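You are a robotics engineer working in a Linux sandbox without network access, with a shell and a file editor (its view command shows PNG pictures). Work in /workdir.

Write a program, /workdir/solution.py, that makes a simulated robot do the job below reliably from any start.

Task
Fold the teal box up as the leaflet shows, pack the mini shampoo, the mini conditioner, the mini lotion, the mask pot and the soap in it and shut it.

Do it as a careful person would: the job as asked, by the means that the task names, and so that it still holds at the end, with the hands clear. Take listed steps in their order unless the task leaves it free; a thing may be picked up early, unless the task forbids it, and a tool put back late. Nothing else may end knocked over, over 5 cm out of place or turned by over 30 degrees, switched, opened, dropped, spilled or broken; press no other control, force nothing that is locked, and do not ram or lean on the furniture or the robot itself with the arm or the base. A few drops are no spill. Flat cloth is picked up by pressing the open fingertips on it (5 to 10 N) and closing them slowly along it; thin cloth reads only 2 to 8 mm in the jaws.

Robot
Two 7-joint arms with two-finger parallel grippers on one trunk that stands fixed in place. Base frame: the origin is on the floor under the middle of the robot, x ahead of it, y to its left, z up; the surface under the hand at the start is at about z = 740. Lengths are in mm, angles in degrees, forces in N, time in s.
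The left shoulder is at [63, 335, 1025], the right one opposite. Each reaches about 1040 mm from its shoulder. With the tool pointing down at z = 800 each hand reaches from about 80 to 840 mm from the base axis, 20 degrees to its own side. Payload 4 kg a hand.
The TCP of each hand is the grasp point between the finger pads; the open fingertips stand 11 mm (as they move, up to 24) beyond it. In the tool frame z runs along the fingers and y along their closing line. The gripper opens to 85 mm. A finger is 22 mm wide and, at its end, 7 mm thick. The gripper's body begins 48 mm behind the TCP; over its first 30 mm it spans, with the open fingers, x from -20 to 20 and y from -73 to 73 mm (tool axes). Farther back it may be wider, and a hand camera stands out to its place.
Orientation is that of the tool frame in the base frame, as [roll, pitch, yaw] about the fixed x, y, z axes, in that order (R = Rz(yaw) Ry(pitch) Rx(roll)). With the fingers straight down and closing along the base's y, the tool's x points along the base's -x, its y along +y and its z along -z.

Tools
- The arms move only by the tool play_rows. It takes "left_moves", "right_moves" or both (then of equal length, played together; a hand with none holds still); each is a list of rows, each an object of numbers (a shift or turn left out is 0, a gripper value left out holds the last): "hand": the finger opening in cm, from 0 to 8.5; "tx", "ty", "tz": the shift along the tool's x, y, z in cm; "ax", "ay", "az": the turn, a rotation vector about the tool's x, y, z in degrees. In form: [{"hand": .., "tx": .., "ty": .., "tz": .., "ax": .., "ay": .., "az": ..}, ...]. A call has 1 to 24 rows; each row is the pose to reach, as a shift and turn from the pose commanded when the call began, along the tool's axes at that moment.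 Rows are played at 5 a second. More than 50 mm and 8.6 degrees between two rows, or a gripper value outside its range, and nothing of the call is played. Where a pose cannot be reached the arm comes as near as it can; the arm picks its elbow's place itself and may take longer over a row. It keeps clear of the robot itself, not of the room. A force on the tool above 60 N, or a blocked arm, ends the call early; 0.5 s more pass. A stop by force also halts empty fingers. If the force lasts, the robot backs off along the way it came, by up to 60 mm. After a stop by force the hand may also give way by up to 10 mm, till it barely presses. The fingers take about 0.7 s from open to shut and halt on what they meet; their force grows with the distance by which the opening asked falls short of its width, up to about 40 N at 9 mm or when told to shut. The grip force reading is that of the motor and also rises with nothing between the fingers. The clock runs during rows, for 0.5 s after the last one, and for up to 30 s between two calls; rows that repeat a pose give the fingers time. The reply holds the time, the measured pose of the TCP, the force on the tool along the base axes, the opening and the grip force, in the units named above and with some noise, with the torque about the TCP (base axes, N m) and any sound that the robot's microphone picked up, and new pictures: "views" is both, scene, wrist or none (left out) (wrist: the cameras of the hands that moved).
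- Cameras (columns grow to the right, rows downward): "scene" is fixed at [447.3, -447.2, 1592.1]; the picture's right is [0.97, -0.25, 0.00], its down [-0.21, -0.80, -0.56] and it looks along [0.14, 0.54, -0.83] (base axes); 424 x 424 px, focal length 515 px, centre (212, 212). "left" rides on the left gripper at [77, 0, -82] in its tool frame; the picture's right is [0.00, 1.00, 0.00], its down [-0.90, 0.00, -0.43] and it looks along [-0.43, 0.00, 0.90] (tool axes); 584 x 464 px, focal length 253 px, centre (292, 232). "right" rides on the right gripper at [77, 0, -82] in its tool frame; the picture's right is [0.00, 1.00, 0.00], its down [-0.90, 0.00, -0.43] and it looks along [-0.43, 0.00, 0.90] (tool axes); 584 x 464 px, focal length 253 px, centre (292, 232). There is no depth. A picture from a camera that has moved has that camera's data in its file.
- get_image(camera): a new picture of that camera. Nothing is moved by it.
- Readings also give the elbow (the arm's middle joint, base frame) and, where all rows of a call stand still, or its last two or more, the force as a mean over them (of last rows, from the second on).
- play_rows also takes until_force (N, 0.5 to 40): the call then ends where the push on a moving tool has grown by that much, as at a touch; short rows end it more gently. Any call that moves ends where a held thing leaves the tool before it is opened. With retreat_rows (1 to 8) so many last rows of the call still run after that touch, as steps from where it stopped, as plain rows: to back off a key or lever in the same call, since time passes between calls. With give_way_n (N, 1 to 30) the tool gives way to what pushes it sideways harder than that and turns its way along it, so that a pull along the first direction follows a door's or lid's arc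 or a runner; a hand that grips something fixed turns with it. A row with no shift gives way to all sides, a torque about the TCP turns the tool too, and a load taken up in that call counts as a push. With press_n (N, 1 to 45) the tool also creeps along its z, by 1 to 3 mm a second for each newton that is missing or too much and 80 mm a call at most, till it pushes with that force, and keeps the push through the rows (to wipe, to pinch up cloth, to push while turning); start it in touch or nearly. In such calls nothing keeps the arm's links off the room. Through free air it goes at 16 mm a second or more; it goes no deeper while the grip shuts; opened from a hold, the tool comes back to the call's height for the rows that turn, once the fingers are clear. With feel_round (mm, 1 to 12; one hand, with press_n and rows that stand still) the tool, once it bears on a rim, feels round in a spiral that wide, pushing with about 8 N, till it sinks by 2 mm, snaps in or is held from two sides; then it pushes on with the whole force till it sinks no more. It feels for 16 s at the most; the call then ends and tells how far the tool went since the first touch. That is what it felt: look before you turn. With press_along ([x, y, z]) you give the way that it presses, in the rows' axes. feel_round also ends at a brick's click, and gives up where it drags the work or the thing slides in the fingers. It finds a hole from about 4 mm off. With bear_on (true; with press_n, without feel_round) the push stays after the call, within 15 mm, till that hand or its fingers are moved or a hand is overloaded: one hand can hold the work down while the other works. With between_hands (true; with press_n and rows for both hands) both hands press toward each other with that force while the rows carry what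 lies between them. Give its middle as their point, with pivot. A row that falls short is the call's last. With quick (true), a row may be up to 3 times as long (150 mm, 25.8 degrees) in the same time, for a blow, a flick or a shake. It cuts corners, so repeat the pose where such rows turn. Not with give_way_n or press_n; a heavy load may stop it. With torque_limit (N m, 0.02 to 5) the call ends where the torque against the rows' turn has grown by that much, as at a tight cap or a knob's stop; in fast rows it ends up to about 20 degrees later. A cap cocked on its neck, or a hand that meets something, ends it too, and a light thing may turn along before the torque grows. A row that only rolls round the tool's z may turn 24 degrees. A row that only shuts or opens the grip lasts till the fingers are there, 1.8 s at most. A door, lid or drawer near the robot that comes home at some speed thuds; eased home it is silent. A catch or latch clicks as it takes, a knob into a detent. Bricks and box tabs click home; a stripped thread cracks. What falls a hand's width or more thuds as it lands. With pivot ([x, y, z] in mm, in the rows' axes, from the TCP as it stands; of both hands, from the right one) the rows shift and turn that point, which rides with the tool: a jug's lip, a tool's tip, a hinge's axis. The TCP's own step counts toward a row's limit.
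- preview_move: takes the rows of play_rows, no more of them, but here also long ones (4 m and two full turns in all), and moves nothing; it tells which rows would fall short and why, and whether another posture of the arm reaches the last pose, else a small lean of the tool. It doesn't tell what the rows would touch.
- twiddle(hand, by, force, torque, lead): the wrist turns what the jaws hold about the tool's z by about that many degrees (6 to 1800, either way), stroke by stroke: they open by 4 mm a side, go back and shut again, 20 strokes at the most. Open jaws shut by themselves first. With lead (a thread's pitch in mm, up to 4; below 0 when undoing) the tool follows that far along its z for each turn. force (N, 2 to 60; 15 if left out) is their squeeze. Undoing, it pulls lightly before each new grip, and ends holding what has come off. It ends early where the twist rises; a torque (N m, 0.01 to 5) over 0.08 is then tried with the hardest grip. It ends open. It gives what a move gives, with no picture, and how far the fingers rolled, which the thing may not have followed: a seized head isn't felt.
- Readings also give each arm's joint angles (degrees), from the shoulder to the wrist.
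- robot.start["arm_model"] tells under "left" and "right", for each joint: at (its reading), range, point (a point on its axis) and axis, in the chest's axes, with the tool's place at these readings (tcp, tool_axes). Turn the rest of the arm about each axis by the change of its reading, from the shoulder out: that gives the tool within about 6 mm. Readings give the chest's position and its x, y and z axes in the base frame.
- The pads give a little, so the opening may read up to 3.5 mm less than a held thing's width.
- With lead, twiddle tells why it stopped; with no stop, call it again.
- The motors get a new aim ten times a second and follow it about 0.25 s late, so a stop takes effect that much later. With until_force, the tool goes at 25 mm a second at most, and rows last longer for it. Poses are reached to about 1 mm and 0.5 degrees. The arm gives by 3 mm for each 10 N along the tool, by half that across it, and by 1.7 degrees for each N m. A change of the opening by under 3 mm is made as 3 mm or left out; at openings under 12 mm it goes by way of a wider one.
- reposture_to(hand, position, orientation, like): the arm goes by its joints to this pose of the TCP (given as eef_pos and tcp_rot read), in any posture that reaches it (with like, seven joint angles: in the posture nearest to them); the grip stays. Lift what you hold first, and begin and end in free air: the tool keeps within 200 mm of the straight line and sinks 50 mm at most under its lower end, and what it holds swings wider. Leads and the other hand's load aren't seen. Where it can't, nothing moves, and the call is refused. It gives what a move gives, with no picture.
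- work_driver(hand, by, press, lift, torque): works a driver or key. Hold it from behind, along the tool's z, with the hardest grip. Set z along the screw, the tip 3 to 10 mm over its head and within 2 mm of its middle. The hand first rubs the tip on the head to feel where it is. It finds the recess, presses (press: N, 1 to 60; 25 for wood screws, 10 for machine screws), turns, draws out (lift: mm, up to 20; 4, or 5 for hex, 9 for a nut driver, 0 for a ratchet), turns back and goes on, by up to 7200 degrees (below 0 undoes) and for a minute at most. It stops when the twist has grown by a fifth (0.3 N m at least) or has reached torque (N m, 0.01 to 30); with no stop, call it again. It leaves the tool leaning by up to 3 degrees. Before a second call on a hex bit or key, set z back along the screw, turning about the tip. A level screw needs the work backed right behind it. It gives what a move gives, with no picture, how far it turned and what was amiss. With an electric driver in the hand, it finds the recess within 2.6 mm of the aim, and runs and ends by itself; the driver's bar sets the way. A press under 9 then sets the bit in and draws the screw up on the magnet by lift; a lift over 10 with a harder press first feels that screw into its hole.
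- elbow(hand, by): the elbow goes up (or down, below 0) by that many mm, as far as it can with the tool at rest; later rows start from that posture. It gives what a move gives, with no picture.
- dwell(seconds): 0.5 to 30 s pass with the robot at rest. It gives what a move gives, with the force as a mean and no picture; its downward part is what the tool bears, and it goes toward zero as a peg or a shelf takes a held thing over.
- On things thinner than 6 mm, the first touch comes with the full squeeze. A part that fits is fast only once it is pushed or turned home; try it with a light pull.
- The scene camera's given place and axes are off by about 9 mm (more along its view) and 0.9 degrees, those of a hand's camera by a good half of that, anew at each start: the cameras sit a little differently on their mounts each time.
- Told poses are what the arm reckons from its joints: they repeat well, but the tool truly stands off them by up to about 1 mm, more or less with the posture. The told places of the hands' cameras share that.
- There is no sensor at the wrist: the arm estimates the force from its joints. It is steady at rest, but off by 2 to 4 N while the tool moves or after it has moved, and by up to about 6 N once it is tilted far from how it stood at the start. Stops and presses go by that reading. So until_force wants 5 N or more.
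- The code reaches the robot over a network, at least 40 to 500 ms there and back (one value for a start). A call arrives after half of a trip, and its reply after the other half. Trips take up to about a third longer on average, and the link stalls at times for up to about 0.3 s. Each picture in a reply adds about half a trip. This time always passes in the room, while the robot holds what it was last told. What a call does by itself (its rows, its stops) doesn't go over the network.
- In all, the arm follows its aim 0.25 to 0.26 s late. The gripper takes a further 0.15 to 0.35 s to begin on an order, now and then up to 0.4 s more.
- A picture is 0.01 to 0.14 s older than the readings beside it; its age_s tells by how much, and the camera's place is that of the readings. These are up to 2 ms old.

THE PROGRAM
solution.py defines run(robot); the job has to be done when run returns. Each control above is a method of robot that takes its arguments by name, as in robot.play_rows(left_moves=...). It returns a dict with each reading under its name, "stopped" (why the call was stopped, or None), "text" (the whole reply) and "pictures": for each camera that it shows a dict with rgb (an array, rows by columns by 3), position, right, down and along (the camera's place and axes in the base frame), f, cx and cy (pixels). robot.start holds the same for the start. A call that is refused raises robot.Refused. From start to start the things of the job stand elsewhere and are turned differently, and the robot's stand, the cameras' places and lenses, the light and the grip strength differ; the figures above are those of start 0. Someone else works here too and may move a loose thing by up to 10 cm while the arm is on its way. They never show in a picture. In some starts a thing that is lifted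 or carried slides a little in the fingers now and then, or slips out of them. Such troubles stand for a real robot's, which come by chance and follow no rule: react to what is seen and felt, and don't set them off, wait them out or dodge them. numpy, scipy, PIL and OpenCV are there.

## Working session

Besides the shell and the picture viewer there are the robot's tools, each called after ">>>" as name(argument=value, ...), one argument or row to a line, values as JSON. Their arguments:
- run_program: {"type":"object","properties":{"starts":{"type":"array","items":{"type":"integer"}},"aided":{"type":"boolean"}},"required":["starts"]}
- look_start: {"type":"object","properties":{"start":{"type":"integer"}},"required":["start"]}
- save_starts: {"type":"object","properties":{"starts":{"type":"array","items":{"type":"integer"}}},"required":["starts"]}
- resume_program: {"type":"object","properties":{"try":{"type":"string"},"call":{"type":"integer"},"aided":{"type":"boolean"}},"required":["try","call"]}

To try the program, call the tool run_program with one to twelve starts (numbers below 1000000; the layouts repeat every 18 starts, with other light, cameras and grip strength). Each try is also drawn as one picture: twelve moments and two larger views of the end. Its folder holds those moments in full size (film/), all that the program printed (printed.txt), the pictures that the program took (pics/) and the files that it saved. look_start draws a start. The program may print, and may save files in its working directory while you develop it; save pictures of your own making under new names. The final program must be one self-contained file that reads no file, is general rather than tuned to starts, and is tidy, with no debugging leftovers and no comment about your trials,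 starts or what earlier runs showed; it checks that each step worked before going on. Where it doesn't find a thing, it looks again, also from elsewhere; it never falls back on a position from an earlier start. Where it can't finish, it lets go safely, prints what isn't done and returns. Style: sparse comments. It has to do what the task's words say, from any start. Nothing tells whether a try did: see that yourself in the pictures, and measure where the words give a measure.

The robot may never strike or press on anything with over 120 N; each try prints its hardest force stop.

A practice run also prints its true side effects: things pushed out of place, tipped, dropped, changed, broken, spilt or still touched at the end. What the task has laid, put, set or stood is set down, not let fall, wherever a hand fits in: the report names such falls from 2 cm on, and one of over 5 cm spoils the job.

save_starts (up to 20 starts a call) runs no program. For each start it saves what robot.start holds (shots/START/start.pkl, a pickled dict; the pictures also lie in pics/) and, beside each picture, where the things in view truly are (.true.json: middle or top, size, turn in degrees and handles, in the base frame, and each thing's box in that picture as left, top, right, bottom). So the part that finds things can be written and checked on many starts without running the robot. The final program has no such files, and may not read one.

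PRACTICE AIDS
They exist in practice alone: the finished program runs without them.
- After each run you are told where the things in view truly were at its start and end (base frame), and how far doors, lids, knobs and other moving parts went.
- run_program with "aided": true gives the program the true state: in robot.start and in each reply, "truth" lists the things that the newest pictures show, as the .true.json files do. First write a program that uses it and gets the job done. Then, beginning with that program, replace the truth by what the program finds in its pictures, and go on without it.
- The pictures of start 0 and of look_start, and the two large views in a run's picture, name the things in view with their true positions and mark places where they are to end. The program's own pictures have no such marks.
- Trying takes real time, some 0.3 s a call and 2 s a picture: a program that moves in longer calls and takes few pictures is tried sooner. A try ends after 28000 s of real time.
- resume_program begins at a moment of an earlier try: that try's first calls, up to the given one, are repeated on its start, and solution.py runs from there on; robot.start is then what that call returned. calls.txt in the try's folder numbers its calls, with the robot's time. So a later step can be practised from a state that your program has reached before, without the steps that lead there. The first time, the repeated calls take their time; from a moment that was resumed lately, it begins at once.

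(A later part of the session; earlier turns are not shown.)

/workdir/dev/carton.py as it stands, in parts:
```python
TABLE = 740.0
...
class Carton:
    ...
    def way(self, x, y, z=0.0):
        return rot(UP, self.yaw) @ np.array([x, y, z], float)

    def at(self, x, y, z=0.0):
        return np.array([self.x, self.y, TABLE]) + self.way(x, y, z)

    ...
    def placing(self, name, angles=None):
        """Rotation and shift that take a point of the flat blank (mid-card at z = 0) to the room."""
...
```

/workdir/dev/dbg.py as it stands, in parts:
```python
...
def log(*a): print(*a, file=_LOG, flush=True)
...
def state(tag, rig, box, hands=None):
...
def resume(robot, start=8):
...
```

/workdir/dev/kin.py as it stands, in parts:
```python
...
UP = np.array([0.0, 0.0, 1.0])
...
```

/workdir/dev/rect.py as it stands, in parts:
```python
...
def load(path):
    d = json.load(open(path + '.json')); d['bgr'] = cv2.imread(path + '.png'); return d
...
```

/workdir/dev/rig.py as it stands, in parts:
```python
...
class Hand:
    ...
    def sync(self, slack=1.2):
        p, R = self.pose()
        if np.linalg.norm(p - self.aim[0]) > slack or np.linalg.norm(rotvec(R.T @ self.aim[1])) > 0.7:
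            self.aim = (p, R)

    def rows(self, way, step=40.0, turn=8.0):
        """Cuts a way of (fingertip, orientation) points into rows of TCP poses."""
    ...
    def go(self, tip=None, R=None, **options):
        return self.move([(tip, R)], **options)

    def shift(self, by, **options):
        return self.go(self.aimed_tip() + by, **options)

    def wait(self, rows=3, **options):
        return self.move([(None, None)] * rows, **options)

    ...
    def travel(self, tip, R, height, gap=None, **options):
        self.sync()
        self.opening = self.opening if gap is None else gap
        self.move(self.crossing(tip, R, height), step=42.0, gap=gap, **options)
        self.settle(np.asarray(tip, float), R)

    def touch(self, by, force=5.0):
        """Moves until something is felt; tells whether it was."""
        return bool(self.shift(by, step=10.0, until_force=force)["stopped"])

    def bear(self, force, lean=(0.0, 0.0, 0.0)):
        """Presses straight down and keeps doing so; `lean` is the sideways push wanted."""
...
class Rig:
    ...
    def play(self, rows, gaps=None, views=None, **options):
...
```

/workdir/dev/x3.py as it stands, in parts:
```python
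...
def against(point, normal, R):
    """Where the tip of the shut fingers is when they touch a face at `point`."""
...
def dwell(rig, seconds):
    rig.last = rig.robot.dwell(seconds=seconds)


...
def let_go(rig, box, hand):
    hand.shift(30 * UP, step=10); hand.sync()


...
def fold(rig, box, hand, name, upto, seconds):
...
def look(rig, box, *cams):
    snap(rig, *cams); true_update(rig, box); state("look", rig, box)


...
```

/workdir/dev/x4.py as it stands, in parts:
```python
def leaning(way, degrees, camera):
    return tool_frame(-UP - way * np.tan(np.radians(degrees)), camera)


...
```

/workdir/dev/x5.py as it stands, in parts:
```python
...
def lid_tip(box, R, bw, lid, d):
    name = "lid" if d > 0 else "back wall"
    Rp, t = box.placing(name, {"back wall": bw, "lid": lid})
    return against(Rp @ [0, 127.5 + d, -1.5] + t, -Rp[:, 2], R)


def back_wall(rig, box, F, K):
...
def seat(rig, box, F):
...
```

```bash
cd /workdir/runs; ls | tail -8; for s in 44 8; do echo == $s; grep -A1 -E "^stroke|^dwelt|^free|^hold|STOP" 042_start$s/log.txt | cut -c1-200 | grep -v "^--" | head -70; done; ls ../start0/pics ../pics | head -50
```

```text
038_start8
039_start8
040_start8
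041_start8
042_start26
042_start44
042_start62
042_start8
== 44
hold             t=26 box=[466.0, 73.0, 741.0],177.0,0  |l [-39.7  -0.    6.9] F[-2.  -1.8 37.3] |r [ -2.  353.4 198.8] F[-0.8 -0.3  2.1]
look             t=26 box=[466.0, 73.0, 741.0],177.0,0  |l [-39.7  -0.    6.9] F[-2.  -1.8 37.3] |r [ -2.  353.4 198.8] F[-0.8 -0.3  2.1]
stroke 0         t=34 box=[466.0, 73.0, 741.0],177.0,0  |r [160.8  -0.9   3. ] F[3.1 1.  8. ]
      lag [-0.6  0.9 -3. ]
stroke 8         t=35 box=[466.0, 73.0, 741.0],177.0,0  |r [158.9   0.5   6.8] F[0.6 1.6 1.4]
      lag [ 1.  -0.5  0.3]
stroke 16        t=37 box=[466.0, 73.0, 741.0],177.0,0  |r [158.3   0.4  13.5] F[ 0.4 -0.4 -0.3]
      lag [ 0.3 -0.4  0.3]
stroke 24        t=38 box=[466.0, 73.0, 741.0],177.0,0  |r [157.3   0.2  19.6] F[0.2 0.7 0.1]
      lag [ 0.2 -0.2  0.1]
stroke 32        t=39 box=[466.0, 73.0, 741.0],177.0,0  |r [156.1  -0.   25.1] F[-0.8 -0.2  1.3]
      lag [ 0.4  0.  -0.2]
stroke 40        t=40 box=[466.0, 73.0, 741.0],177.0,0  |r [154.    0.1  29.1] F[0.1 2.  1.5]
      lag [ 0.7 -0.1 -0.1]
stroke 50        t=41 box=[466.0, 73.0, 741.0],177.0,0  |r [151.2   0.5  32.7] F[-0.4 -0.4  1.5]
      lag [-0.3 -0.5 -0.2]
stroke 60        t=43 box=[466.0, 73.0, 741.0],177.0,0  |r [145.6  -0.2  35.4] F[2.3 0.6 0.9]
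      lag [-0.8  0.2  0.9]
stroke 75        t=45 box=[466.0, 73.0, 741.0],177.0,0  |r [134.6   0.5  41.5] F[1.5 0.4 0.9]
      lag [-0.7 -0.5  0.3]
stroke 90        t=46 box=[466.0, 73.0, 741.0],177.0,0  |r [121.4  -0.   43.4] F[-0.4 -0.8  1.5]
      lag [-0.2  0.   0.5]
stroke 105       t=48 box=[466.0, 73.0, 741.0],177.0,0  |r [108.8   0.1  42. ] F[-0.1  0.2  1.3]
      lag [-0.3 -0.1  0.5]
stroke 120       t=49 box=[466.0, 73.0, 741.0],177.0,0  |r [100.7   0.5  37.2] F[-0.1 -0.5  1.2]
      lag [-0.3 -0.5  0.7]
stroke 135       t=50 box=[466.0, 73.0, 741.0],177.0,0  |r [92.9  0.4 30.6] F[0.3 1.3 1.2]
      lag [-1.1 -0.4  0.6]
stroke 150       t=52 box=[466.0, 73.0, 741.0],177.0,0  |r [85.6  0.5 22.4] F[-0.6 -1.1  1.6]
      lag [-0.1 -0.5  0.1]
stroke 165       t=54 box=[466.0, 73.0, 741.0],177.0,0  |r [78.4  0.6  3.9] F[0.8 1.3 2. ]
      lag [-0.7 -0.6  0.6]
dwelt            t=58 box=[466.0, 73.0, 741.0],177.0,0  |r [78.6  0.6  4.1] F[0.9 1.3 2. ]
free             t=61 box=[466.0, 73.0, 741.0],177.0,0  |l [-39.7  -0.    6.9] F[-2.2 -1.7 37.3] |r [142.3   0.2  77.2] F[0.6 0.4 1.5]
hold             t=74 box=[463.0, 76.0, 741.0],177.0,0  |l [  -3.  -196.6  150.1] F[-0.2  0.6 -0.8] |r [37.6  3.3  7.1] F[ 5.1  2.4 35.5]
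look             t=74 box=[463.0, 76.0, 741.0],177.0,0  |l [  -3.  -196.6  150.1] F[-0.2  0.6 -0.8] |r [37.6  3.3  7.1] F[ 5.1  2.4 35.5]
stroke 0         t=84 box=[463.0, 76.0, 741.0],177.0,0 ls=3 |l [-170.8    0.2    2. ] F[-16.3   2.1   1.2]
      lag [10.6 -0.2 -2.3]
stroke 8         t=85 box=[463.0, 76.0, 741.0],177.0,0 ls=10 |l [-170.     0.     8.6] F[-15.2   0.1  -1.7]
      lag [10.2 -0.  -1.8]
stroke 16        t=86 box=[463.0, 76.0, 741.0],177.0,0 ls=19 |l [-167.7   -0.2   16.1] F[-13.7   1.5   0.3]
      lag [ 9.1  0.2 -2.6]
stroke 24        t=88 box=[463.0, 76.0, 741.0],177.0,0 ls=3 |l [-158.8   -0.    18.7] F[-1.2 -0.5  0.4]
      lag [1.3 0.  0.7]
stroke 32        t=89 box=[463.0, 76.0, 741.0],177.0,0 ls=3 |l [-157.7   -0.3   24.3] F[ 0.3  0.8 -0.9]
      lag [1.2 0.3 0.3]
stroke 40        t=90 box=[463.0, 76.0, 741.0],177.0,0 ls=3 |l [-156.1    0.    28.7] F[-0.1  0.2  1.3]
      lag [ 1.3 -0.   0. ]
stroke 50        t=92 box=[463.0, 76.0, 741.0],177.0,0 ls=3 |l [-152.4   -0.4   32. ] F[0.  0.  0.3]
      lag [1.6 0.4 0.2]
stroke 60        t=93 box=[463.0, 76.0, 741.0],177.0,0 ls=3 |l [-146.2   -0.2   35.6] F[ 1.1 -0.8 -1.5]
      lag [1.4 0.2 0.4]
stroke 75        t=94 box=[463.0, 76.0, 741.0],177.0,0 ls=3 |l [-135.5   -0.6   41.4] F[ 1.5 -1.2  0.6]
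      lag [1.7 0.6 0.1]
stroke 90        t=96 box=[463.0, 76.0, 741.0],177.0,0 ls=3 |l [-122.3   -0.8   43.2] F[ 1.  -2.2  0.7]
      lag [1.  0.8 0.4]
stroke 105       t=97 box=[463.0, 76.0, 741.0],177.0,0 ls=3 |l [-109.6   -0.6   42.1] F[-0.9 -0.7 -0.1]
      lag [1.  0.6 0.1]
stroke 120       t=99 box=[463.0, 76.0, 741.0],177.0,0 ls=3 |l [-101.5   -0.8   37.5] F[-0.5  0.1  0.1]
      lag [1.1 0.8 0.1]
stroke 135       t=100 box=[463.0, 76.0, 741.0],177.0,0 ls=3 |l [-93.5  -0.7  30.7] F[-0.1 -1.4  0.5]
      lag [1.6 0.7 0.2]
stroke 150       t=101 box=[463.0, 76.0, 741.0],177.0,0 ls=3 |l [-86.5  -0.9  21.6] F[ 0.6 -1.4 -0.8]
      lag [1.  0.9 0.6]
stroke 165       t=103 box=[463.0, 76.0, 741.0],177.0,0 ls=3 |l [-79.1  -0.5   3.9] F[-0.8 -0.2  0.6]
      lag [1.4 0.5 0.3]
dwelt            t=108 box=[463.0, 76.0, 741.0],177.0,0 ls=3 |l [-78.9  -0.5   3.6] F[ 0.  -0.8  1.1]
free             t=110 box=[463.0, 76.0, 741.0],177.0,0 ls=3 |l [-141.8   -0.6   76.6] F[ 1.2  0.2 -1. ] |r [37.3  3.   7.1] F[ 5.   2.1 37.2]
look             t=115 box=[462.0, 74.0, 741.0],177.0,0 ls=3 |l [-132.8 -103.3  148.9] F[-0.3 -0.6  0.5] |r [ -0.5 197.8 150.8] F[-0.6  0.7  0.5]
hold             t=124 box=[462.0, 74.0, 741.0],177.0,0 ls=3 |l [  0.1 -39.2   3.1] F[ 0.3 -1.  23.5] |r [ -0.4 197.7 150.1] F[-1.4 -0.3  1.3]
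== 8
hold             t=18 box=[466.0, 73.0, 741.0],177.0,0  |l [-40.6  -1.    6.6] F[-2.1 -0.7 37.6] |r [ -1.7 353.2 198.8] F[-0.5 -0.4  1. ]
look             t=18 box=[466.0, 73.0, 741.0],177.0,0  |l [-40.6  -1.    6.6] F[-2.1 -0.7 37.6] |r [ -1.7 353.2 198.8] F[-0.5 -0.4  1. ]
stroke 0         t=26 box=[466.0, 73.0, 741.0],177.0,0  |r [171.3   0.5   0.3] F[17.2  2.7  5. ]
      lag [-11.2  -0.5  -0.1]
stroke 8         t=26 box=[466.0, 73.0, 741.0],177.0,0 rs=6 |r [171.1   0.4   5.5] F[15.9  0.9 -0.8]
      lag [-11.2  -0.4   1.8]
stroke 16        t=28 box=[467.0, 73.0, 741.0],177.0,0  |r [159.2   0.2  14. ] F[-2.7 -0.2  0.7]
      lag [-0.6 -0.2  0. ]
stroke 24        t=28 box=[467.0, 73.0, 741.0],177.0,0  |r [156.3   0.1  19.9] F[-0.3  0.7 -0.9]
      lag [ 1.2 -0.1 -0. ]
stroke 32        t=30 box=[467.0, 73.0, 741.0],177.0,0  |r [156.3   0.3  24.5] F[-0.6  0.3 -0.8]
      lag [ 0.3 -0.3  0.6]
stroke 40        t=30 box=[467.0, 73.0, 741.0],177.0,0  |r [153.9   0.1  29.2] F[0.4 0.6 0.4]
      lag [ 0.9 -0.1  0. ]
stroke 50        t=32 box=[467.0, 73.0, 741.0],177.0,0  |r [149.6   0.7  32.7] F[1.8 1.  0.7]
      lag [ 1.2 -0.7 -0. ]
stroke 60        t=34 box=[467.0, 73.0, 741.0],177.0,0  |r [145.2  -0.3  36.6] F[0.  1.8 0.2]
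      lag [-0.3  0.3 -0.1]
stroke 75        t=35 box=[467.0, 73.0, 741.0],177.0,0  |r [134.2   0.   41.6] F[ 1.1  1.2 -1. ]
      lag [-0.4 -0.   0.4]
stroke 90        t=36 box=[467.0, 73.0, 741.0],177.0,0  |r [120.9  -0.5  44. ] F[1.6 0.9 0.7]
      lag [0.3 0.5 0.1]
stroke 105       t=38 box=[466.0, 73.0, 741.0],177.0,0  |r [108.3   0.6  41.5] F[0.4 0.2 1.4]
      lag [ 0.2 -0.6  1.2]
stroke 120       t=39 box=[466.0, 73.0, 741.0],177.0,0  |r [100.4   0.4  37.3] F[1.  0.2 1. ]
      lag [ 0.  -0.4  0.8]
stroke 135       t=40 box=[466.0, 73.0, 741.0],177.0,0  |r [91.8 -0.2 30.7] F[ 1.2 -0.2  2.2]
      lag [0.1 0.2 0.7]
stroke 150       t=41 box=[466.0, 73.0, 741.0],177.0,0  |r [85.4 -0.1 22. ] F[ 0.8 -0.5  2.1]
      lag [0.1 0.1 0.7]
stroke 160       t=43 box=[466.0, 74.0, 741.0],177.0,0  |r [78.6 -0.5 10.1] F[0.4 0.1 1.7]
      lag [0.2 0.5 0.3]
dwelt            t=47 box=[466.0, 74.0, 741.0],177.0,0  |r [78.9 -0.6 10.3] F[0.2 0.2 1.7]
free             t=50 box=[466.0, 74.0, 741.0],177.0,0  |l [-41.   -1.    6.6] F[-2.8 -0.7 37.4] |r [141.9   0.4  77.3] F[-1.6  0.4  0.1]
hold             t=62 box=[463.0, 76.0, 741.0],177.0,0  |l [  -2.5 -196.   150.4] F[-0.2  1.  -1.6] |r [36.6  1.8  7.4] F[ 4.4  0.9 37. ]
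look             t=62 box=[463.0, 76.0, 741.0],177.0,0  |l [  -2.5 -196.   150.4] F[-0.2  1.  -1.6] |r [36.6  1.8  7.4] F[ 4.4  0.9 37. ]
stroke 0         t=71 box=[463.0, 76.0, 741.0],177.0,0 ls=3 |l [-171.    -0.2    2.4] F[-14.6   1.   -1.6]
      lag [10.9  0.2 -2.5]
stroke 8         t=72 box=[463.0, 76.0, 741.0],177.0,0 ls=11 |l [-170.    -0.2    9.6] F[-14.2   0.8  -0.9]
      lag [10.1  0.2 -2.6]
stroke 16        t=73 box=[463.0, 76.0, 741.0],177.0,0 ls=19 |l [-168.1   -0.3   16.6] F[-13.2  -0.3  -0.8]
      lag [ 9.5  0.3 -2.9]
stroke 24        t=74 box=[463.0, 76.0, 741.0],177.0,0 ls=27 |l [-165.7   -0.3   22.2] F[-11.6  -0.6   0.8]
      lag [ 8.2  0.3 -2.6]
stroke 32        t=75 box=[463.0, 76.0, 741.0],177.0,0 ls=32 |l [-163.4   -0.3   26.9] F[-9.8 -0.4  1.5]
      lag [ 6.8  0.3 -2.1]
stroke 40        t=76 box=[463.0, 76.0, 741.0],177.0,0 ls=38 |l [-160.5   -0.4   31.3] F[-8.7 -1.9  1.6]
      lag [ 5.8  0.4 -2.4]
stroke 50        t=77 box=[463.0, 76.0, 741.0],177.0,0 ls=45 |l [-156.9   -0.5   35.6] F[-7.7 -0.5  2.7]
      lag [ 6.   0.5 -3.2]
stroke 60        t=78 box=[463.0, 76.0, 741.0],177.0,0 ls=53 |l [-151.1   -0.2   40.5] F[-7.8  0.3  4.5]
      lag [ 6.2  0.2 -4.3]
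stroke 75        t=79 box=[463.0, 76.0, 741.0],177.0,0 ls=69 |l [-139.6   -0.3   47.2] F[-6.5 -1.2  7.4]
      lag [ 5.8  0.3 -5.5]
stroke 90        t=80 box=[463.0, 76.0, 741.0],177.0,0 ls=89 |l [-124.2    0.    46.4] F[-2.9 -0.1  6.1]
      lag [ 3.  -0.  -2.6]
stroke 105       t=82 box=[463.0, 76.0, 741.0],177.0,0 ls=106 |l [-110.     0.1   44.8] F[-2.9  0.5  4.4]
      lag [ 1.5 -0.1 -2.4]
stroke 120       t=83 box=[463.0, 76.0, 741.0],177.0,0 ls=119 |l [-100.8    0.2   40.7] F[-1.2  0.5  5.3]
      lag [ 0.5 -0.2 -2.9]
stroke 135       t=84 box=[463.0, 76.0, 741.0],177.0,0 ls=134 |l [-91.8   0.8  32.7] F[-0.4  1.2  3.5]
      lag [-0.1 -0.8 -1.6]
stroke 150       t=86 box=[463.0, 76.0, 741.0],177.0,0 lbe=-11 lfe=-11 ls=141 |l [-88.1   1.   28.7] F[-1.6  0.7 10.1]
      lag [ 2.6 -1.  -6.3]
stroke 160       t=87 box=[463.0, 76.0, 741.0],177.0,0 lbe=-32 lfe=-32 ls=149 |l [-85.1   1.   22.8] F[-3.7 -1.2 18.1]
      lag [  6.3  -1.  -12.7]
dwelt            t=92 box=[463.0, 76.0, 741.0],177.0,0 lbe=-74 lfe=-74 ls=159 |l [-81.4   1.1  16.1] F[-2.3  0.1 10.6]
free             t=94 box=[463.0, 76.0, 741.0],177.0,0 lbe=-39 lfe=-39 ls=92 |l [-141.4    0.2   76.3] F[ 0.8  0.3 -0.6] |r [36.8  1.7  7.4] F[ 4.5  1.  36.8]
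look             t=99 box=[462.0, 73.0, 742.0],177.0,0 lbe=-39 lfe=-39 ls=92 |l [-130.6 -103.4  148.2] F[-1.   0.4 -1.2] |r [ -0.8 196.7 149.5] F[-0.8 -0.8  1.3]
hold             t=108 box=[462.0, 73.0, 741.0],177.0,0 lbe=-39 lfe=-39 ls=92 |l [ -0.5 -39.5   3.2] F[ 2.2 -1.7 24.2] |r [ -0.2 196.9 149.6] F[-0.9 -0.4  0.9]
../pics:
a.png
s0big.png
scenes0.png
scenes1.png
v.png

../start0/pics:
000_left.json
000_left.png
000_right.json
000_right.png
000_scene.json
000_scene.png
```

View /workdir/start0/pics/000_scene.png

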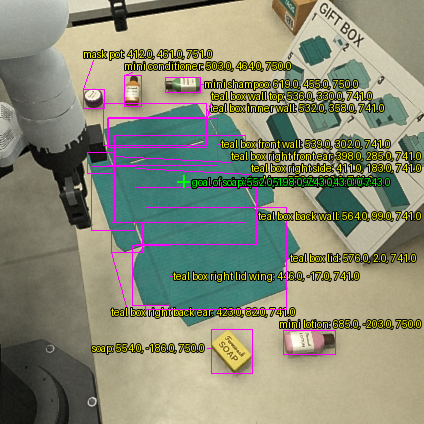

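```bash
cd /workdir/runs; for d in 034 035 036; do echo == $d; cut -c1-260 ${d}_start8/log.txt | grep -v "^right_\|^chest\|^left_\|^\['" | sed 's/\(lbe\|rbe\|lfe\|rfe\)=[0-9]* //g' | tail -22; done; python3 -c "
import json
t=json.load(open('/workdir/shots/8/pics/000_scene.true.json'))
for x in (t if isinstance(t,list) else t.get('things',t)): print(x)
" | cut -c1-330
```

```text
== 034
resume           t=503 box=[450.0, 78.0, 741.0],177.0,0 fw=89 iw=89 ls=89 lf=103 rs=89 wt=90 |l [ -1.  -72.7  73.4] F[0.7 0.8 0.5] |r [-111.6  338.3  182.1] F[-0.2 -0.   0.7]
brace            t=509 box=[450.0, 77.0, 742.0],177.0,0 fw=89 iw=89 ls=89 lf=103 rs=89 wt=90 |l [  0.2 -87.7  35.7] F[ 2.1 -1.5 -1. ] |r [-111.6  338.3  182. ] F[-1.2 -0.4 -0.1]
(22, 0, 118)     t=519 box=[450.0, 77.0, 741.0],177.0,0 fw=89 iw=89 llw=90 ls=89 l=5 lf=103 rlw=99 wt=90 |l [  0.2 -87.8  35.9] F[ 2.2 -2.  -0.3] |r [  0.1 235.2  51.8] F[-2.8  1.5  1.6]
(35, 3, 118)     t=521 box=[450.0, 77.0, 741.0],177.0,0 fw=89 iw=89 llw=90 ls=89 l=5 lf=103 rlw=99 wt=90 |l [  0.2 -87.7  35.9] F[ 2.1 -1.9 -0.2] |r [  0.4 214.7  91.6] F[-2.6  0.2  0.6]
(45, 6, 118)     t=523 box=[450.0, 77.0, 742.0],177.0,0 fw=89 iw=89 llw=90 ls=89 l=6 lf=103 rlw=99 wt=90 |l [  0.2 -87.7  35.9] F[ 1.7 -2.  -0.4] |r [  0.1 193.6 118. ] F[-2.6 -0.1  2.4]
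(55, 15, 118)    t=525 box=[450.0, 77.0, 743.0],177.0,1 fw=89 iw=89 llw=90 ls=89 l=8 lf=103 rlw=99 wt=90 |l [  0.2 -88.   35.9] F[ 1.7 -2.2 -0.8] |r [ -0.3 154.1 145.5] F[-2.7  2.6  0.6]
(62, 22, 105)    t=527 box=[450.0, 78.0, 742.0],177.0,0 bw=70 fw=89 iw=89 llw=90 l=10 lf=103 rlw=99 wt=90 |l [  0.2 -88.1  35.9] F[ 1.8 -2.5 -0.5] |r [  0.5 120.1 142.9] F[-1.7  3.2  2.1]
(68, 20, 80)     t=528 box=[450.0, 78.0, 742.0],177.0,0 bw=74 fw=89 iw=89 llw=90 l=11 lf=103 rlw=99 wt=90 |l [  0.2 -87.9  35.9] F[ 1.9 -2.3 -0.4] |r [ -0.1 106.3 121.1] F[-2.7  2.5  3.5]
(78, 15, 45)     t=530 box=[450.0, 78.0, 741.0],177.0,0 bw=82 fw=89 iw=89 l=11 lf=103 rlw=99 wt=90 |l [  0.2 -88.1  35.9] F[ 2.  -2.7 -0.3] |r [-0.1 91.5 88.7] F[-2.   2.5  3.5]
(88, 12, 20)     t=531 box=[450.0, 79.0, 741.0],177.0,0 bw=90 fw=90 iw=89 l=15 lf=103 wt=90 |l [ -0.3 -89.3  35.8] F[ 2.  -4.8 -0.8] |r [-0.4 78.2 66.3] F[-2.2  6.1  6.6]
(90, 20, 18)     t=532 box=[451.0, 81.0, 741.0],177.0,0 bw=91 fw=90 iw=89 l=31 lf=103 wt=90 |l [ -0.5 -90.3  35.8] F[ 1.5 -5.8 -1.2] |r [-0.8 71.2 63.8] F[-1.6  8.7  8.6]
(90, 30, 18)     t=533 box=[451.0, 81.0, 741.0],177.0,0 bw=90 fw=90 iw=89 l=42 lf=103 wt=90 |l [ -0.5 -90.3  35.8] F[ 1.5 -5.8 -1.2] |r [-0.8 67.6 61.6] F[-0.6  7.7  7.8]
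(90, 40, 18)     t=534 box=[451.0, 83.0, 741.0],177.0,0 bw=91 fw=90 iw=89 l=44 lf=103 wt=90 |l [ -1.  -92.8  35.7] F[ 1.2 -9.7 -0.7] |r [-1.5 63.3 62.1] F[-0.7 11.5  6.4]
(90, 50, 18)     t=535 box=[452.0, 85.0, 741.0],177.0,0 bw=91 fw=90 iw=89 l=50 lf=103 wt=90 |l [ -1.5 -94.5  35.7] F[  1.7 -11.9  -0.1] |r [-1.3 59.1 62.6] F[-0.3 14.2  7.1]
(90, 60, 18)     t=536 box=[452.0, 85.0, 741.0],177.0,0 bw=91 fw=90 iw=89 l=60 lf=103 wt=90 |l [ -1.7 -94.4  35.7] F[  1.2 -11.3  -0.9] |r [-1.4 56.4 61.2] F[-1.2 10.6  9. ]
(90, 70, 18)     t=537 box=[452.0, 84.0, 741.0],177.0,0 bw=91 fw=90 iw=89 l=70 lf=103 wt=90 |l [ -1.5 -93.8  35.8] F[  0.8 -10.3  -0.9] |r [-1.4 54.2 59.6] F[ 0.4  9.7 10.2]
(90, 80, 18)     t=538 box=[451.0, 83.0, 741.0],177.0,0 bw=91 fw=90 iw=89 l=80 lf=103 wt=90 |l [ -1.5 -92.7  35.6] F[ 1.1 -9.2 -0.7] |r [-1.1 53.  56.8] F[-0.3  7.5 11. ]
(90, 90, 18)     t=539 box=[451.0, 82.0, 741.0],177.0,0 bw=90 fw=90 iw=89 l=89 lf=103 wt=90 |l [ -1.1 -91.8  35.6] F[ 1.  -7.6 -0.3] |r [-0.9 51.1 54.3] F[-0.6  5.1  9.5]
look             t=539 box=[451.0, 82.0, 741.0],177.0,0 bw=90 fw=90 llw=90 ls=89 l=89 lf=103 rlw=99 rs=89 wt=90 |l [ -0.3 -87.8  35.6] F[ 1.  -7.6 -0.3] |r [-0.1 55.1 54.3] F[-0.6  5.1  9.5]
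== 035
resume           t=540 box=[451.0, 82.0, 741.0],177.0,0 bw=90 fw=90 llw=90 ls=89 l=89 lf=102 rlw=99 rs=89 wt=90 |l [ -0.2 -87.7  35.7] F[ 0.8 -7.4 -0.7] |r [-0.2 55.5 54.1] F[-0.4  5.2  9.6]
eased            t=542 box=[451.0, 80.0, 741.0],177.0,0 bw=90 fw=90 llw=90 ls=89 l=89 lf=102 rlw=99 rs=89 wt=90 |l [  0.2 -86.   35.7] F[ 1.2 -5.1 -0.8] |r [-0.1 57.3 54. ] F[-1.8  0.9 10. ]
up               t=543 box=[450.0, 80.0, 741.0],177.0,0 bw=90 fw=90 llw=90 ls=89 l=89 lf=102 rlw=99 rs=89 wt=90 |l [  0.4 -85.1  35.5] F[ 1.3 -4.2 -0.8] |r [-0.1 58.2 54.1] F[-1.5  0.6  6.8]
up               t=544 box=[450.0, 78.0, 741.0],177.0,0 bw=90 fw=90 llw=90 ls=89 l=89 lf=102 rlw=99 rs=89 wt=90 |l [  0.8 -84.   35.9] F[ 1.5 -3.3 -0.7] |r [ 0.6 59.4 54.3] F[-2.1  0.6  3.5]
up               t=544 box=[449.0, 77.0, 741.0],177.0,0 bw=90 fw=89 llw=90 ls=89 l=87 lf=102 rlw=99 rs=89 wt=90 |l [  0.9 -83.5  36. ] F[ 1.1 -1.7 -0.6] |r [ 1.1 60.9 56.1] F[-0.9 -0.2  1.7]
up               t=545 box=[449.0, 77.0, 741.0],177.0,0 bw=88 fw=89 llw=90 ls=89 l=84 lf=102 rlw=99 rs=89 wt=90 |l [  0.8 -83.8  35.9] F[ 0.9 -1.6 -0.6] |r [ 1.1 62.1 58.3] F[-0.2  0.2  0.9]
up               t=546 box=[450.0, 77.0, 741.0],177.0,0 bw=88 fw=89 llw=90 ls=89 l=82 lf=102 rlw=99 rs=89 wt=90 |l [  0.8 -83.8  35.9] F[ 0.9 -1.6 -0.6] |r [ 0.9 63.3 60. ] F[-0.1  0.6  0.7]
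up               t=547 box=[450.0, 77.0, 741.0],177.0,0 bw=86 fw=89 llw=90 ls=89 l=79 lf=102 rlw=99 rs=89 wt=90 |l [  0.7 -83.7  35.9] F[ 0.9 -1.6 -0.6] |r [ 0.5 64.4 62. ] F[-0.6  1.6 -0.3]
K off            t=548 box=[450.0, 77.0, 741.0],177.0,0 bw=67 fw=89 llw=90 ls=89 l=57 lf=102 rlw=99 rs=89 wt=90 |l [  0.7 -83.8  35.9] F[ 0.7 -2.1 -0.7] |r [  1.4  64.2 121.9] F[-1.4 -0.3 -0.4]
look             t=554 box=[450.0, 77.0, 741.0],177.0,0 bw=67 fw=89 llw=90 ls=89 l=57 lf=102 rlw=99 wt=90 |l [   0.1 -103.4   35.8] F[ 0.7 -0.5 -0.5] |r [  0.5  59.5 121.5] F[-1.6 -0.1 -0.7]
look             t=575 box=[450.0, 77.0, 741.0],177.0,0 bw=67 fw=89 llw=90 ls=89 l=57 lf=102 rlw=99 wt=90 |l [   0.1 -103.4   35.8] F[ 0.7 -0.4 -0.4] |r [  0.5  59.5 121.5] F[-1.4 -0.3 -0.7]
== 036
resume           t=540 box=[451.0, 82.0, 741.0],177.0,0 bw=90 fw=90 llw=90 ls=89 l=89 lf=102 rlw=99 rs=89 wt=90 |l [ -0.2 -87.7  35.7] F[ 0.8 -7.3 -0.7] |r [-0.2 55.5 54.1] F[-0.4  5.2  9.6]
eased            t=542 box=[451.0, 81.0, 741.0],177.0,0 bw=90 fw=90 llw=90 ls=89 l=89 lf=102 rlw=99 rs=89 wt=90 |l [ -0.1 -86.5  35.5] F[ 0.9 -6.  -0.8] |r [-0.1 56.8 54.1] F[-1.8  2.4  8.8]
unbraced         t=543 box=[451.0, 81.0, 741.0],177.0,0 bw=90 fw=89 llw=90 ls=89 l=90 lf=102 rlw=99 rs=89 wt=90 |l [  0.6 -98.2  36.3] F[ 1.7 -1.1 -0.9] |r [-0.  56.7 53.8] F[-1.3  2.5  8.8]
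touch            t=546 box=[451.0, 81.0, 741.0],177.0,0 bw=90 fw=89 llw=90 ls=90 l=93 lf=103 rlw=99 rs=90 wt=90 |l [ -0.1 -50.2  51.2] F[ 1.2 -0.5  1.5] |r [ 0.6 55.8 53.4] F[-1.2  0.3  2.3]
press 10         t=548 box=[451.0, 81.0, 741.0],177.0,0 bw=90 fw=89 llw=90 ls=90 l=93 lf=103 rlw=99 rs=90 wt=90 |l [ -0.2 -50.1  50.8] F[ 3.  -0.9  9.3] |r [-0.2 56.9 53.5] F[-2.1  1.   1.4]
press 20         t=550 box=[451.0, 81.0, 741.0],177.0,0 bw=90 fw=89 llw=90 ls=90 l=93 lf=103 rlw=99 rs=90 wt=90 |l [ -0.2 -50.2  50.6] F[ 5.2 -1.9 19.8] |r [ 0.  56.8 53.5] F[-1.7  0.8  1.2]
press 30         t=552 box=[451.0, 81.0, 741.0],177.0,0 bw=90 fw=89 llw=90 ls=90 l=93 lf=104 rlw=99 rs=90 wt=90 |l [ -0.4 -50.2  50.4] F[ 7.  -2.6 28.8] |r [ 0.2 56.9 53.5] F[-1.8  0.9  0.9]
press 42         t=554 box=[451.0, 81.0, 741.0],177.0,0 bw=90 fw=89 llw=90 ls=90 l=93 lf=104 rlw=99 rs=90 wt=90 |l [ -0.4 -50.2  50.2] F[ 8.9 -2.4 41.3] |r [ 0.3 56.9 53.6] F[-1.7  0.8  0.8]
K off            t=555 box=[451.0, 81.0, 741.0],177.0,0 bw=90 fw=89 llw=90 ls=90 l=93 lf=104 rlw=99 rs=90 wt=90 |l [ -0.5 -50.2  50.2] F[ 8.8 -2.4 41.5] |r [  0.7  85.9 113.1] F[-1.   0.8  0.2]
F off            t=557 box=[451.0, 85.0, 741.0],177.0,0 bw=56 fw=89 llw=90 ls=90 l=57 lf=102 rlw=99 rs=90 wt=90 |l [  -0.7 -150.9  111.2] F[-0.1  1.7 -0.5] |r [ -0.6  85.7 112.8] F[-0.5  0.7  0.3]
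later            t=568 box=[451.0, 85.0, 741.0],177.0,0 bw=56 fw=89 llw=90 ls=90 l=57 lf=102 rlw=99 rs=90 wt=90 |l [  -0.8 -150.4  110.9] F[-0.   2.1 -0.5] |r [ -0.6  85.7 112.7] F[-0.5  0.6  0.3]
look             t=568 box=[451.0, 85.0, 741.0],177.0,0 bw=56 fw=89 llw=90 l=57 lf=102 rlw=99 wt=90 |l [  -1.  -147.4  110.9] F[-0.   2.1 -0.5] |r [ -0.7  88.7 112.7] F[-0.5  0.6  0.3]
{'name': 'teal box', 'centre': [466.0, 74.0, 741.0], 'size': [233.0, 153.0, 3.0], 'yaw': 177.0, 'tilt': 0, 'foot_top_z': [740.0, 743.0], 'box': [156, 209, 282, 283]}
{'name': 'mini shampoo', 'centre': [488.0, 313.0, 750.0], 'size': [34.0, 82.0, 21.0], 'yaw': 100.0, 'tilt': 0, 'foot_top_z': [740.0, 761.0], 'box': [141, 311, 189, 334]}
{'name': 'teal box inside', 'top': [466.0, 72.0, 743.0], 'size': [206.0, 116.0], 'yaw': 177.0}
{'name': 'mini conditioner', 'centre': [642.0, 406.0, 750.0], 'size': [34.0, 82.0, 21.0], 'yaw': 118.0, 'tilt': 0, 'foot_top_z': [740.0, 761.0], 'box': [36, 329, 88, 353]}
{'name': 'mini lotion', 'centre': [642.0, -330.0, 750.0], 'size': [34.0, 82.0, 21.0], 'yaw': 2.0, 'tilt': 0, 'foot_top_z': [740.0, 761.0]}
{'name': 'mask pot', 'centre': [451.0, 391.0, 751.0], 'size': [43.0, 43.0, 22.0], 'yaw': 144.0, 'tilt': 0, 'foot_top_z': [740.0, 762.0], 'box': [153, 351, 179, 381]}
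{'name': 'soap', 'centre': [347.0, -370.0, 750.0], 'size': [60.0, 40.0, 20.0], 'yaw': -76.0, 'tilt': 0, 'foot_top_z': [740.0, 760.0], 'box': [305, 138, 321, 156]}
{'name': 'teal box left lid wing', 'centre': [587.0, -135.0, 741.0], 'handles': [[602.0, -148.0, 741.0]], 'moves': 'turns', 'axis': [-0.05, -1.0, 0.0], 'pivot': [568.0, -131.0, 741.0], 'now': 0.0, 'shut_open': [90.0, 0.0], 'box': [194, 167, 218, 196]}
{'name': 'teal box lid', 'centre': [456.0, -125.0, 741.0], 'moves': 'turns', 'axis': [-1.0, 0.05, 0.0], 'pivot': [459.0, -54.0, 741.0], 'now': 0.0, 'shut_open': [90.0, 0.0], 'box': [198, 166, 303, 220]}
{'name': 'teal box lid flap', 'centre': [451.0, -218.0, 741.0], 'handles': [[450.0, -232.0, 741.0]], 'moves': 'turns', 'axis': [-1.0, 0.05, 0.0], 'pivot': [452.0, -197.0, 741.0], 'now': 0.0, 'shut_open': [90.0, 0.0], 'box': [221, 162, 300, 185]}
{'name': 'teal box inner wall', 'centre': [474.0, 233.0, 741.0], 'handles': [[475.0, 250.0, 741.0]], 'moves': 'turns', 'axis': [1.0, -0.05, 0.0], 'pivot': [473.0, 208.0, 741.0], 'now': -0.0, 'shut_open': [90.0, 0.0], 'box': [133, 270, 250, 324]}
{'name': 'teal box back wall', 'centre': [461.0, -29.0, 741.0], 'moves': 'turns', 'axis': [-1.0, 0.05, 0.0], 'pivot': [462.0, -3.0, 741.0], 'now': -0.0, 'shut_open': [90.0, 0.0], 'box': [187, 196, 289, 235]}
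{'name': 'teal box left back ear', 'centre': [603.0, -35.0, 741.0], 'handles': [[591.0, -57.0, 741.0]], 'moves': 'turns', 'axis': [-1.0, 0.05, 0.0], 'pivot': [605.0, -7.0, 741.0], 'now': 0.0, 'shut_open': [90.0, 0.0], 'box': [173, 192, 195, 209]}
{'name': 'teal box wall top', 'centre': [473.0, 205.0, 741.0], 'moves': 'turns', 'axis': [1.0, -0.05, 0.0], 'pivot': [472.0, 201.0, 741.0], 'now': -0.0, 'shut_open': [90.0, 0.0], 'box': [144, 268, 251, 304]}
{'name': 'teal box front wall', 'centre': [471.0, 176.0, 741.0], 'moves': 'turns', 'axis': [1.0, -0.05, 0.0], 'pivot': [470.0, 150.0, 741.0], 'now': -0.0, 'shut_open': [90.0, 0.0], 'box': [144, 251, 261, 303]}
{'name': 'teal box right front ear', 'centre': [329.0, 183.0, 741.0], 'handles': [[335.0, 206.0, 741.0]], 'moves': 'turns', 'axis': [1.0, -0.05, 0.0], 'pivot': [327.0, 154.0, 741.0], 'now': -0.0, 'shut_open': [90.0, 0.0], 'box': [253, 283, 285, 311]}
```

```bash
cd /workdir/runs; cut -c1-200 027_start8/log.txt | grep -v "^right_\|^chest\|^left_\|^\['" | sed 's/\(lbe\|rbe\|lfe\|rfe\)=[0-9]* //g' | tail -14; tail -26 027_start8/calls.txt | cut -c1-150;  cut -c1-200 031_start8/log.txt | grep -v "^right_\|^chest\|^left_\|^\['" | sed 's/\(lbe\|rbe\|lfe\|rfe\)=[0-9]* //g' | tail -22
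```

```text
free             t=387 box=[453.0, 73.0, 742.0],178.0,0 llw=27 ls=89 rlw=99 rs=89 |l [ 53.6 208.4   7.8] F[ 5.6 -2.5 34.2] |r [-166.8  203.6   30.9] F[ 0.9  0.6 -0.2]
look             t=387 box=[453.0, 73.0, 742.0],178.0,0 llw=27 ls=89 rlw=99 rs=89 |l [ 53.6 208.4   7.8] F[ 5.6 -2.5 34.2] |r [-166.8  203.6   30.9] F[ 0.9  0.6 -0.2]
folded 170       t=392 box=[453.0, 73.0, 742.0],178.0,0 llw=167 ls=89 rlw=99 rs=89 |l [ 53.5 208.4   7.8] F[ 5.5 -2.4 33.9] |r [-87.7 198.8   9.3] F[-5.1  1.2  4.7]
dwelt            t=397 box=[453.0, 73.0, 742.0],178.0,0 llw=168 ls=89 rlw=99 rs=89 |l [ 53.5 208.5   7.8] F[ 5.6 -2.4 34.1] |r [-87.  198.8   8.7] F[-4.8  1.   4.3]
free             t=401 box=[453.0, 73.0, 742.0],178.0,0 llw=98 ls=89 rlw=99 rs=89 |l [ 53.5 208.5   7.8] F[ 5.7 -2.7 34.2] |r [-143.4  198.6   24.7] F[-0.2 -0.3  0.1]
hold             t=413 box=[454.0, 75.0, 741.0],178.0,0 llw=98 ls=89 rlw=99 rs=89 |l [  1.1 162.9   7.6] F[ 3.2 -7.3 44.5] |r [  1.  332.8 149.9] F[-1.7  0.2 -0.4]
pressed          t=422 box=[454.0, 75.0, 742.0],178.0,0 llw=98 ls=89 rlw=99 rs=89 |l [  1.  162.9   7.6] F[ 3.1 -7.6 44.7] |r [ -0.2 317.7   0.4] F[-1.9 21.8  2.2]
prised           t=425 box=[454.0, 75.0, 742.0],178.0,0 llw=98 ls=89 lf=74 rlw=99 rs=89 |l [  1.  162.9   7.6] F[ 2.8 -7.2 44. ] |r [ -0.5 287.5  40.6] F[ 1.4 10.9 16.2]
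free             t=426 box=[454.0, 75.0, 742.0],178.0,0 llw=98 ls=89 lf=34 rlw=99 rs=89 |l [  1.  162.9   7.6] F[ 3.1 -7.4 44.8] |r [ -0.5 317.8  34.1] F[-0.4 -0.4 -0.9]
look             t=426 box=[454.0, 75.0, 742.0],178.0,0 llw=98 ls=89 lf=34 rlw=99 rs=89 |l [  1.  162.9   7.6] F[ 3.1 -7.4 44.8] |r [ -0.5 317.8  34.1] F[-0.4 -0.4 -0.9]
folded 175       t=436 box=[454.0, 75.0, 742.0],178.0,0 llw=98 ls=89 lf=172 rlw=99 rs=89 |l [  1.  163.    7.6] F[ 2.8 -7.2 44.2] |r [ -0.9 241.8   7.4] F[-0.5  6.2  5.8]
dwelt            t=445 box=[454.0, 75.0, 742.0],178.0,0 llw=98 ls=89 lf=172 rlw=99 rs=89 |l [  0.9 163.    7.6] F[ 2.7 -7.2 44.5] |r [ -0.9 241.6   7.4] F[-0.6  6.   6. ]
free             t=448 box=[454.0, 75.0, 742.0],178.0,0 llw=98 ls=89 lf=103 rlw=99 rs=89 |l [  0.9 163.1   7.6] F[ 2.7 -7.  44.9] |r [  0.8 298.5  26.9] F[-1.2 -1.6 -0.2]
look             t=451 box=[451.0, 77.0, 742.0],177.0,0 llw=98 ls=89 lf=103 rlw=99 rs=89 |l [  1.5 161.4   9.2] F[-0.3  0.2 -2.4] |r [ -8.4 301.5 106. ] F[-1.  -0.7 -0.3]
245 408.7 s play_rows
246 410.0 s play_rows
247 411.4 s play_rows
248 412.4 s play_rows
249 413.4 s play_rows
250 416.9 s play_rows
251 417.7 s play_rows
252 419.0 s play_rows
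253 420.1 s play_rows
254 421.5 s play_rows
255 425.1 s play_rows
256 426.5 s play_rows
257 426.6 s get_image
258 428.5 s play_rows
259 430.1 s play_rows
260 430.9 s play_rows
261 431.7 s play_rows
262 436.1 s play_rows
263 444.7 s dwell
264 447.4 s play_rows
265 448.2 s play_rows
266 449.4 s play_rows
267 450.6 s play_rows
268 450.7 s get_image
269 450.9 s get_image
270 451.0 s get_image
resume           t=493 box=[450.0, 78.0, 741.0],177.0,0 bw=35 fw=90 iw=100 ls=89 lf=103 rs=89 wt=79 |l [ 45.9 -15.7 121. ] F[-0.2  0.4 -3. ] |r [-111.6  338.2  182. ] F[-0.3  0.1  0.3]
touch            t=499 box=[450.0, 78.0, 741.0],177.0,0 bw=35 fw=90 iw=100 ls=89 lf=103 rs=89 wt=79 |l [ -0.4 -72.5  55.2] F[1.8 0.4 1.5]
seat             t=501 box=[450.0, 78.0, 741.0],177.0,0 bw=32 fw=90 iw=89 ls=89 lf=103 rs=89 wt=90 |l [ -0.6 -71.   53.6] F[13.5 -2.8 42.1]
brace            t=507 box=[450.0, 77.0, 741.0],177.0,0 bw=32 fw=89 iw=89 ls=89 lf=103 rs=89 wt=90 |l [  0.  -88.1  36. ] F[ 1.  -0.6 -0.4] |r [-111.5  338.3  181.9] F[-0.2  0.2  0.4]
near             t=516 box=[450.0, 78.0, 741.0],177.0,0 bw=37 fw=89 iw=89 llw=90 l=6 lf=103 rlw=99 wt=90 |l [  0.1 -88.4  36.1] F[ 0.8  0.  -0.3] |r [  0.8 174.2  52.5] F[-2.5  2.   2. ]
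(55, 5)          t=518 box=[451.0, 83.0, 742.0],177.0,0 bw=54 fw=90 iw=89 llw=90 l=-3 lf=142 rlw=99 wt=90 |l [ -1.1 -91.9  36.4] F[ 0.8 -5.7  0.7] |r [ -1.3 127.5  53.8] F[-1.8  9.8  6.7]
(70, 8)          t=520 box=[451.0, 83.0, 742.0],177.0,0 bw=74 fw=90 iw=89 l=-23 lf=143 rlw=99 wt=90 |l [ -1.1 -92.8  36.5] F[ 0.9 -7.   0.6] |r [ -0.7 109.7  61.7] F[-2.4  9.5  0.6]
(85, 12)         t=521 box=[452.0, 87.0, 742.0],177.0,0 bw=90 fw=90 iw=89 l=-39 lf=144 rlw=99 wt=90 |l [ -1.8 -96.4  36.3] F[  0.5 -12.4   0.9] |r [-1.6 91.2 64.2] F[-2.1 13.7  1. ]
(90, 20)         t=522 box=[454.0, 92.0, 741.0],177.0,0 bw=91 fw=90 iw=89 l=-38 lf=152 rlw=99 wt=90 |l [  -3.5 -101.4   36.2] F[  0.4 -19.5   0.9] |r [-3.6 85.  63. ] F[-1.8 21.4  4.1]
(90, 30)         t=522 box=[454.0, 93.0, 741.0],177.0,0 bw=91 fw=90 iw=89 l=-37 lf=161 rlw=99 wt=90 |l [  -3.7 -102.9   36. ] F[  0.6 -21.2   1.6] |r [-4.2 82.1 62.2] F[-2.7 23.4  5.8]
(90, 40)         t=524 box=[454.0, 94.0, 741.0],177.0,0 bw=91 fw=90 iw=89 l=-32 lf=163 rlw=99 wt=90 |l [  -3.9 -103.4   36.6] F[  1.1 -22.6   1.6] |r [-3.6 78.9 61.7] F[-2.5 24.6  5.5]
(90, 50)         t=524 box=[454.0, 94.0, 741.0],177.0,0 bw=91 fw=90 iw=89 l=-25 lf=163 rlw=99 wt=90 |l [  -4.  -103.7   36.6] F[  0.8 -22.8   1.3] |r [-3.4 76.5 62.4] F[-1.2 26.1  7. ]
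(90, 60)         t=525 box=[455.0, 95.0, 741.0],177.0,0 bw=91 fw=90 iw=89 l=-17 lf=164 rlw=99 wt=90 |l [  -4.  -103.9   36.6] F[  1.  -23.3   1.4] |r [-3.7 74.4 64.6] F[ 1.8 27.6 14.6]
(90, 70)         t=526 box=[455.0, 95.0, 741.0],177.0,0 bw=92 fw=90 iw=89 l=-9 lf=164 rlw=99 wt=90 |l [  -4.2 -104.1   36.3] F[  0.6 -23.6   1. ] |r [-4.1 72.1 66.5] F[ 2.7 31.4 22.3]
(90, 80)         t=527 box=[455.0, 95.0, 741.0],177.0,0 bw=92 fw=90 iw=89 l=-1 lf=165 rlw=99 wt=90 |l [  -4.3 -104.4   36.3] F[  0.3 -23.8   0.7] |r [-4.3 69.5 68.2] F[ 4.2 32.5 29.9]
(90, 90)         t=528 box=[455.0, 95.0, 741.0],177.0,0 bw=92 fw=91 iw=89 l=8 lf=166 rlw=99 wt=90 |l [  -4.4 -104.7   36.3] F[  0.3 -24.2   0.6] |r [-4.4 67.1 69.4] F[ 4.8 31.4 38.6]
look             t=528 box=[455.0, 95.0, 741.0],177.0,0 bw=92 fw=91 llw=90 ls=89 l=8 lf=166 rlw=99 wt=90 |l [ -0.3 -87.4  36.3] F[  0.3 -24.2   0.6] |r [-0.3 84.3 69.4] F[ 4.8 31.4 38.
STOP stopped in row 2 (left hand): the force on the tool passed its limit at 66 N (the readings are from after the stop); the commanded pose is now the measured one
```

```bash
cd /workdir/dev; cat > x9.py <<'EOF'


def flap_push(box, R, bw, lid, f, d):
    Rp, t = box.placing("lid flap", {"back wall": bw, "lid": lid, "lid flap": f})
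    return against(Rp @ [0, 270.6 + d, -1.5] + t, -Rp[:, 2], R)


def shut2(rig, box, F, K, rest=62):
    back = box.way(0, 1)
    RF = leaning(-back, 48, box.way(-1, 0))
    F.travel(against(box.at(0, -73.5, 64), UP, RF), RF, TABLE + 100, gap=0)
    F.touch(-20 * UP); F.bear(25); state("brace", rig, box)
    R = leaning(back, 55, back)
    p = lid_tip(box, R, 22, 0, 118)
    K.travel(p + back * 50, R, TABLE + 200, gap=0)
    def push(bw, lid, d, lean):
        R = leaning(back, lean, back)
        K.go(lid_tip(box, R, bw, lid, d), R, step=10); state(str((bw, lid, d)), rig, box)
    for s in ((22, 0, 118, 55), (35, 3, 118, 55), (45, 6, 118, 50), (55, 15, 118, 45), (65, 20, 105, 45), (78, 22, 90, 45), (88, 28, 75, 45), (90, 40, 70, 40), (90, 50, 70, 35), (90, 60, 70, 30)):
        push(*s)
    look(rig, box, "left", "right", "scene")
    F.shift(5 * UP, step=5); F.sync(); F.shift(-RF[:, 2] * 50); state("F away", rig, box)
    push(90, 68, 70, 25)
    F.go(flap_push(box, RF, 90, 68, rest - 25, 30))
    for f in range(rest - 15, 106, 10):
        F.go(flap_push(box, RF, 90, 68, f, 30), step=8); state("tuck %d" % f, rig, box)
    for lid, f, d in ((71, 104, 28), (74, 101, 22), (77, 98, 15)):
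        R = leaning(back, 22, back)
        rig.play({K: K.rows([(lid_tip(box, R, 90, lid, 70), R)], 4), F: F.rows([(flap_push(box, RF, 90, lid, f, d), None)], 4)}); state("both %d" % lid, rig, box)
    look(rig, box, "left", "scene")
    F.shift(-back * 30, step=10); state("F away", rig, box)
    for lid in (80, 84, 88, 92):
        push(90, lid, 70, 20); log(rig.last.get("heard"))
    K.wait(8, press_n=15, press_along=list(K.aim[1].T @ -UP)); state("pressed", rig, box); log(rig.last.get("heard"))
    dwell(rig, 4)
    K.sync(); K.shift(15 * UP, step=4); state("K up", rig, box); K.shift(80 * UP); look(rig, box, "left", "right", "scene")
    dwell(rig, 15); state("later", rig, box)
EOF
cat > r.py <<'EOF'


def run(robot):
    rig, box = resume(robot)
    F, K = rig.left, rig.right
    fold(rig, box, K, "lid flap", 112, 2)
    K.shift(80 * UP)
    let_go(rig, box, F)
    back_wall(rig, box, F, K)
    seat(rig, box, F)
    shut2(rig, box, F, K)
EOF
./mk.sh kin.py rig.py carton.py dbg.py x3.py x4.py x5.py x6.py x7.py x8.py x9.py r.py
```

```text
(no output)
```

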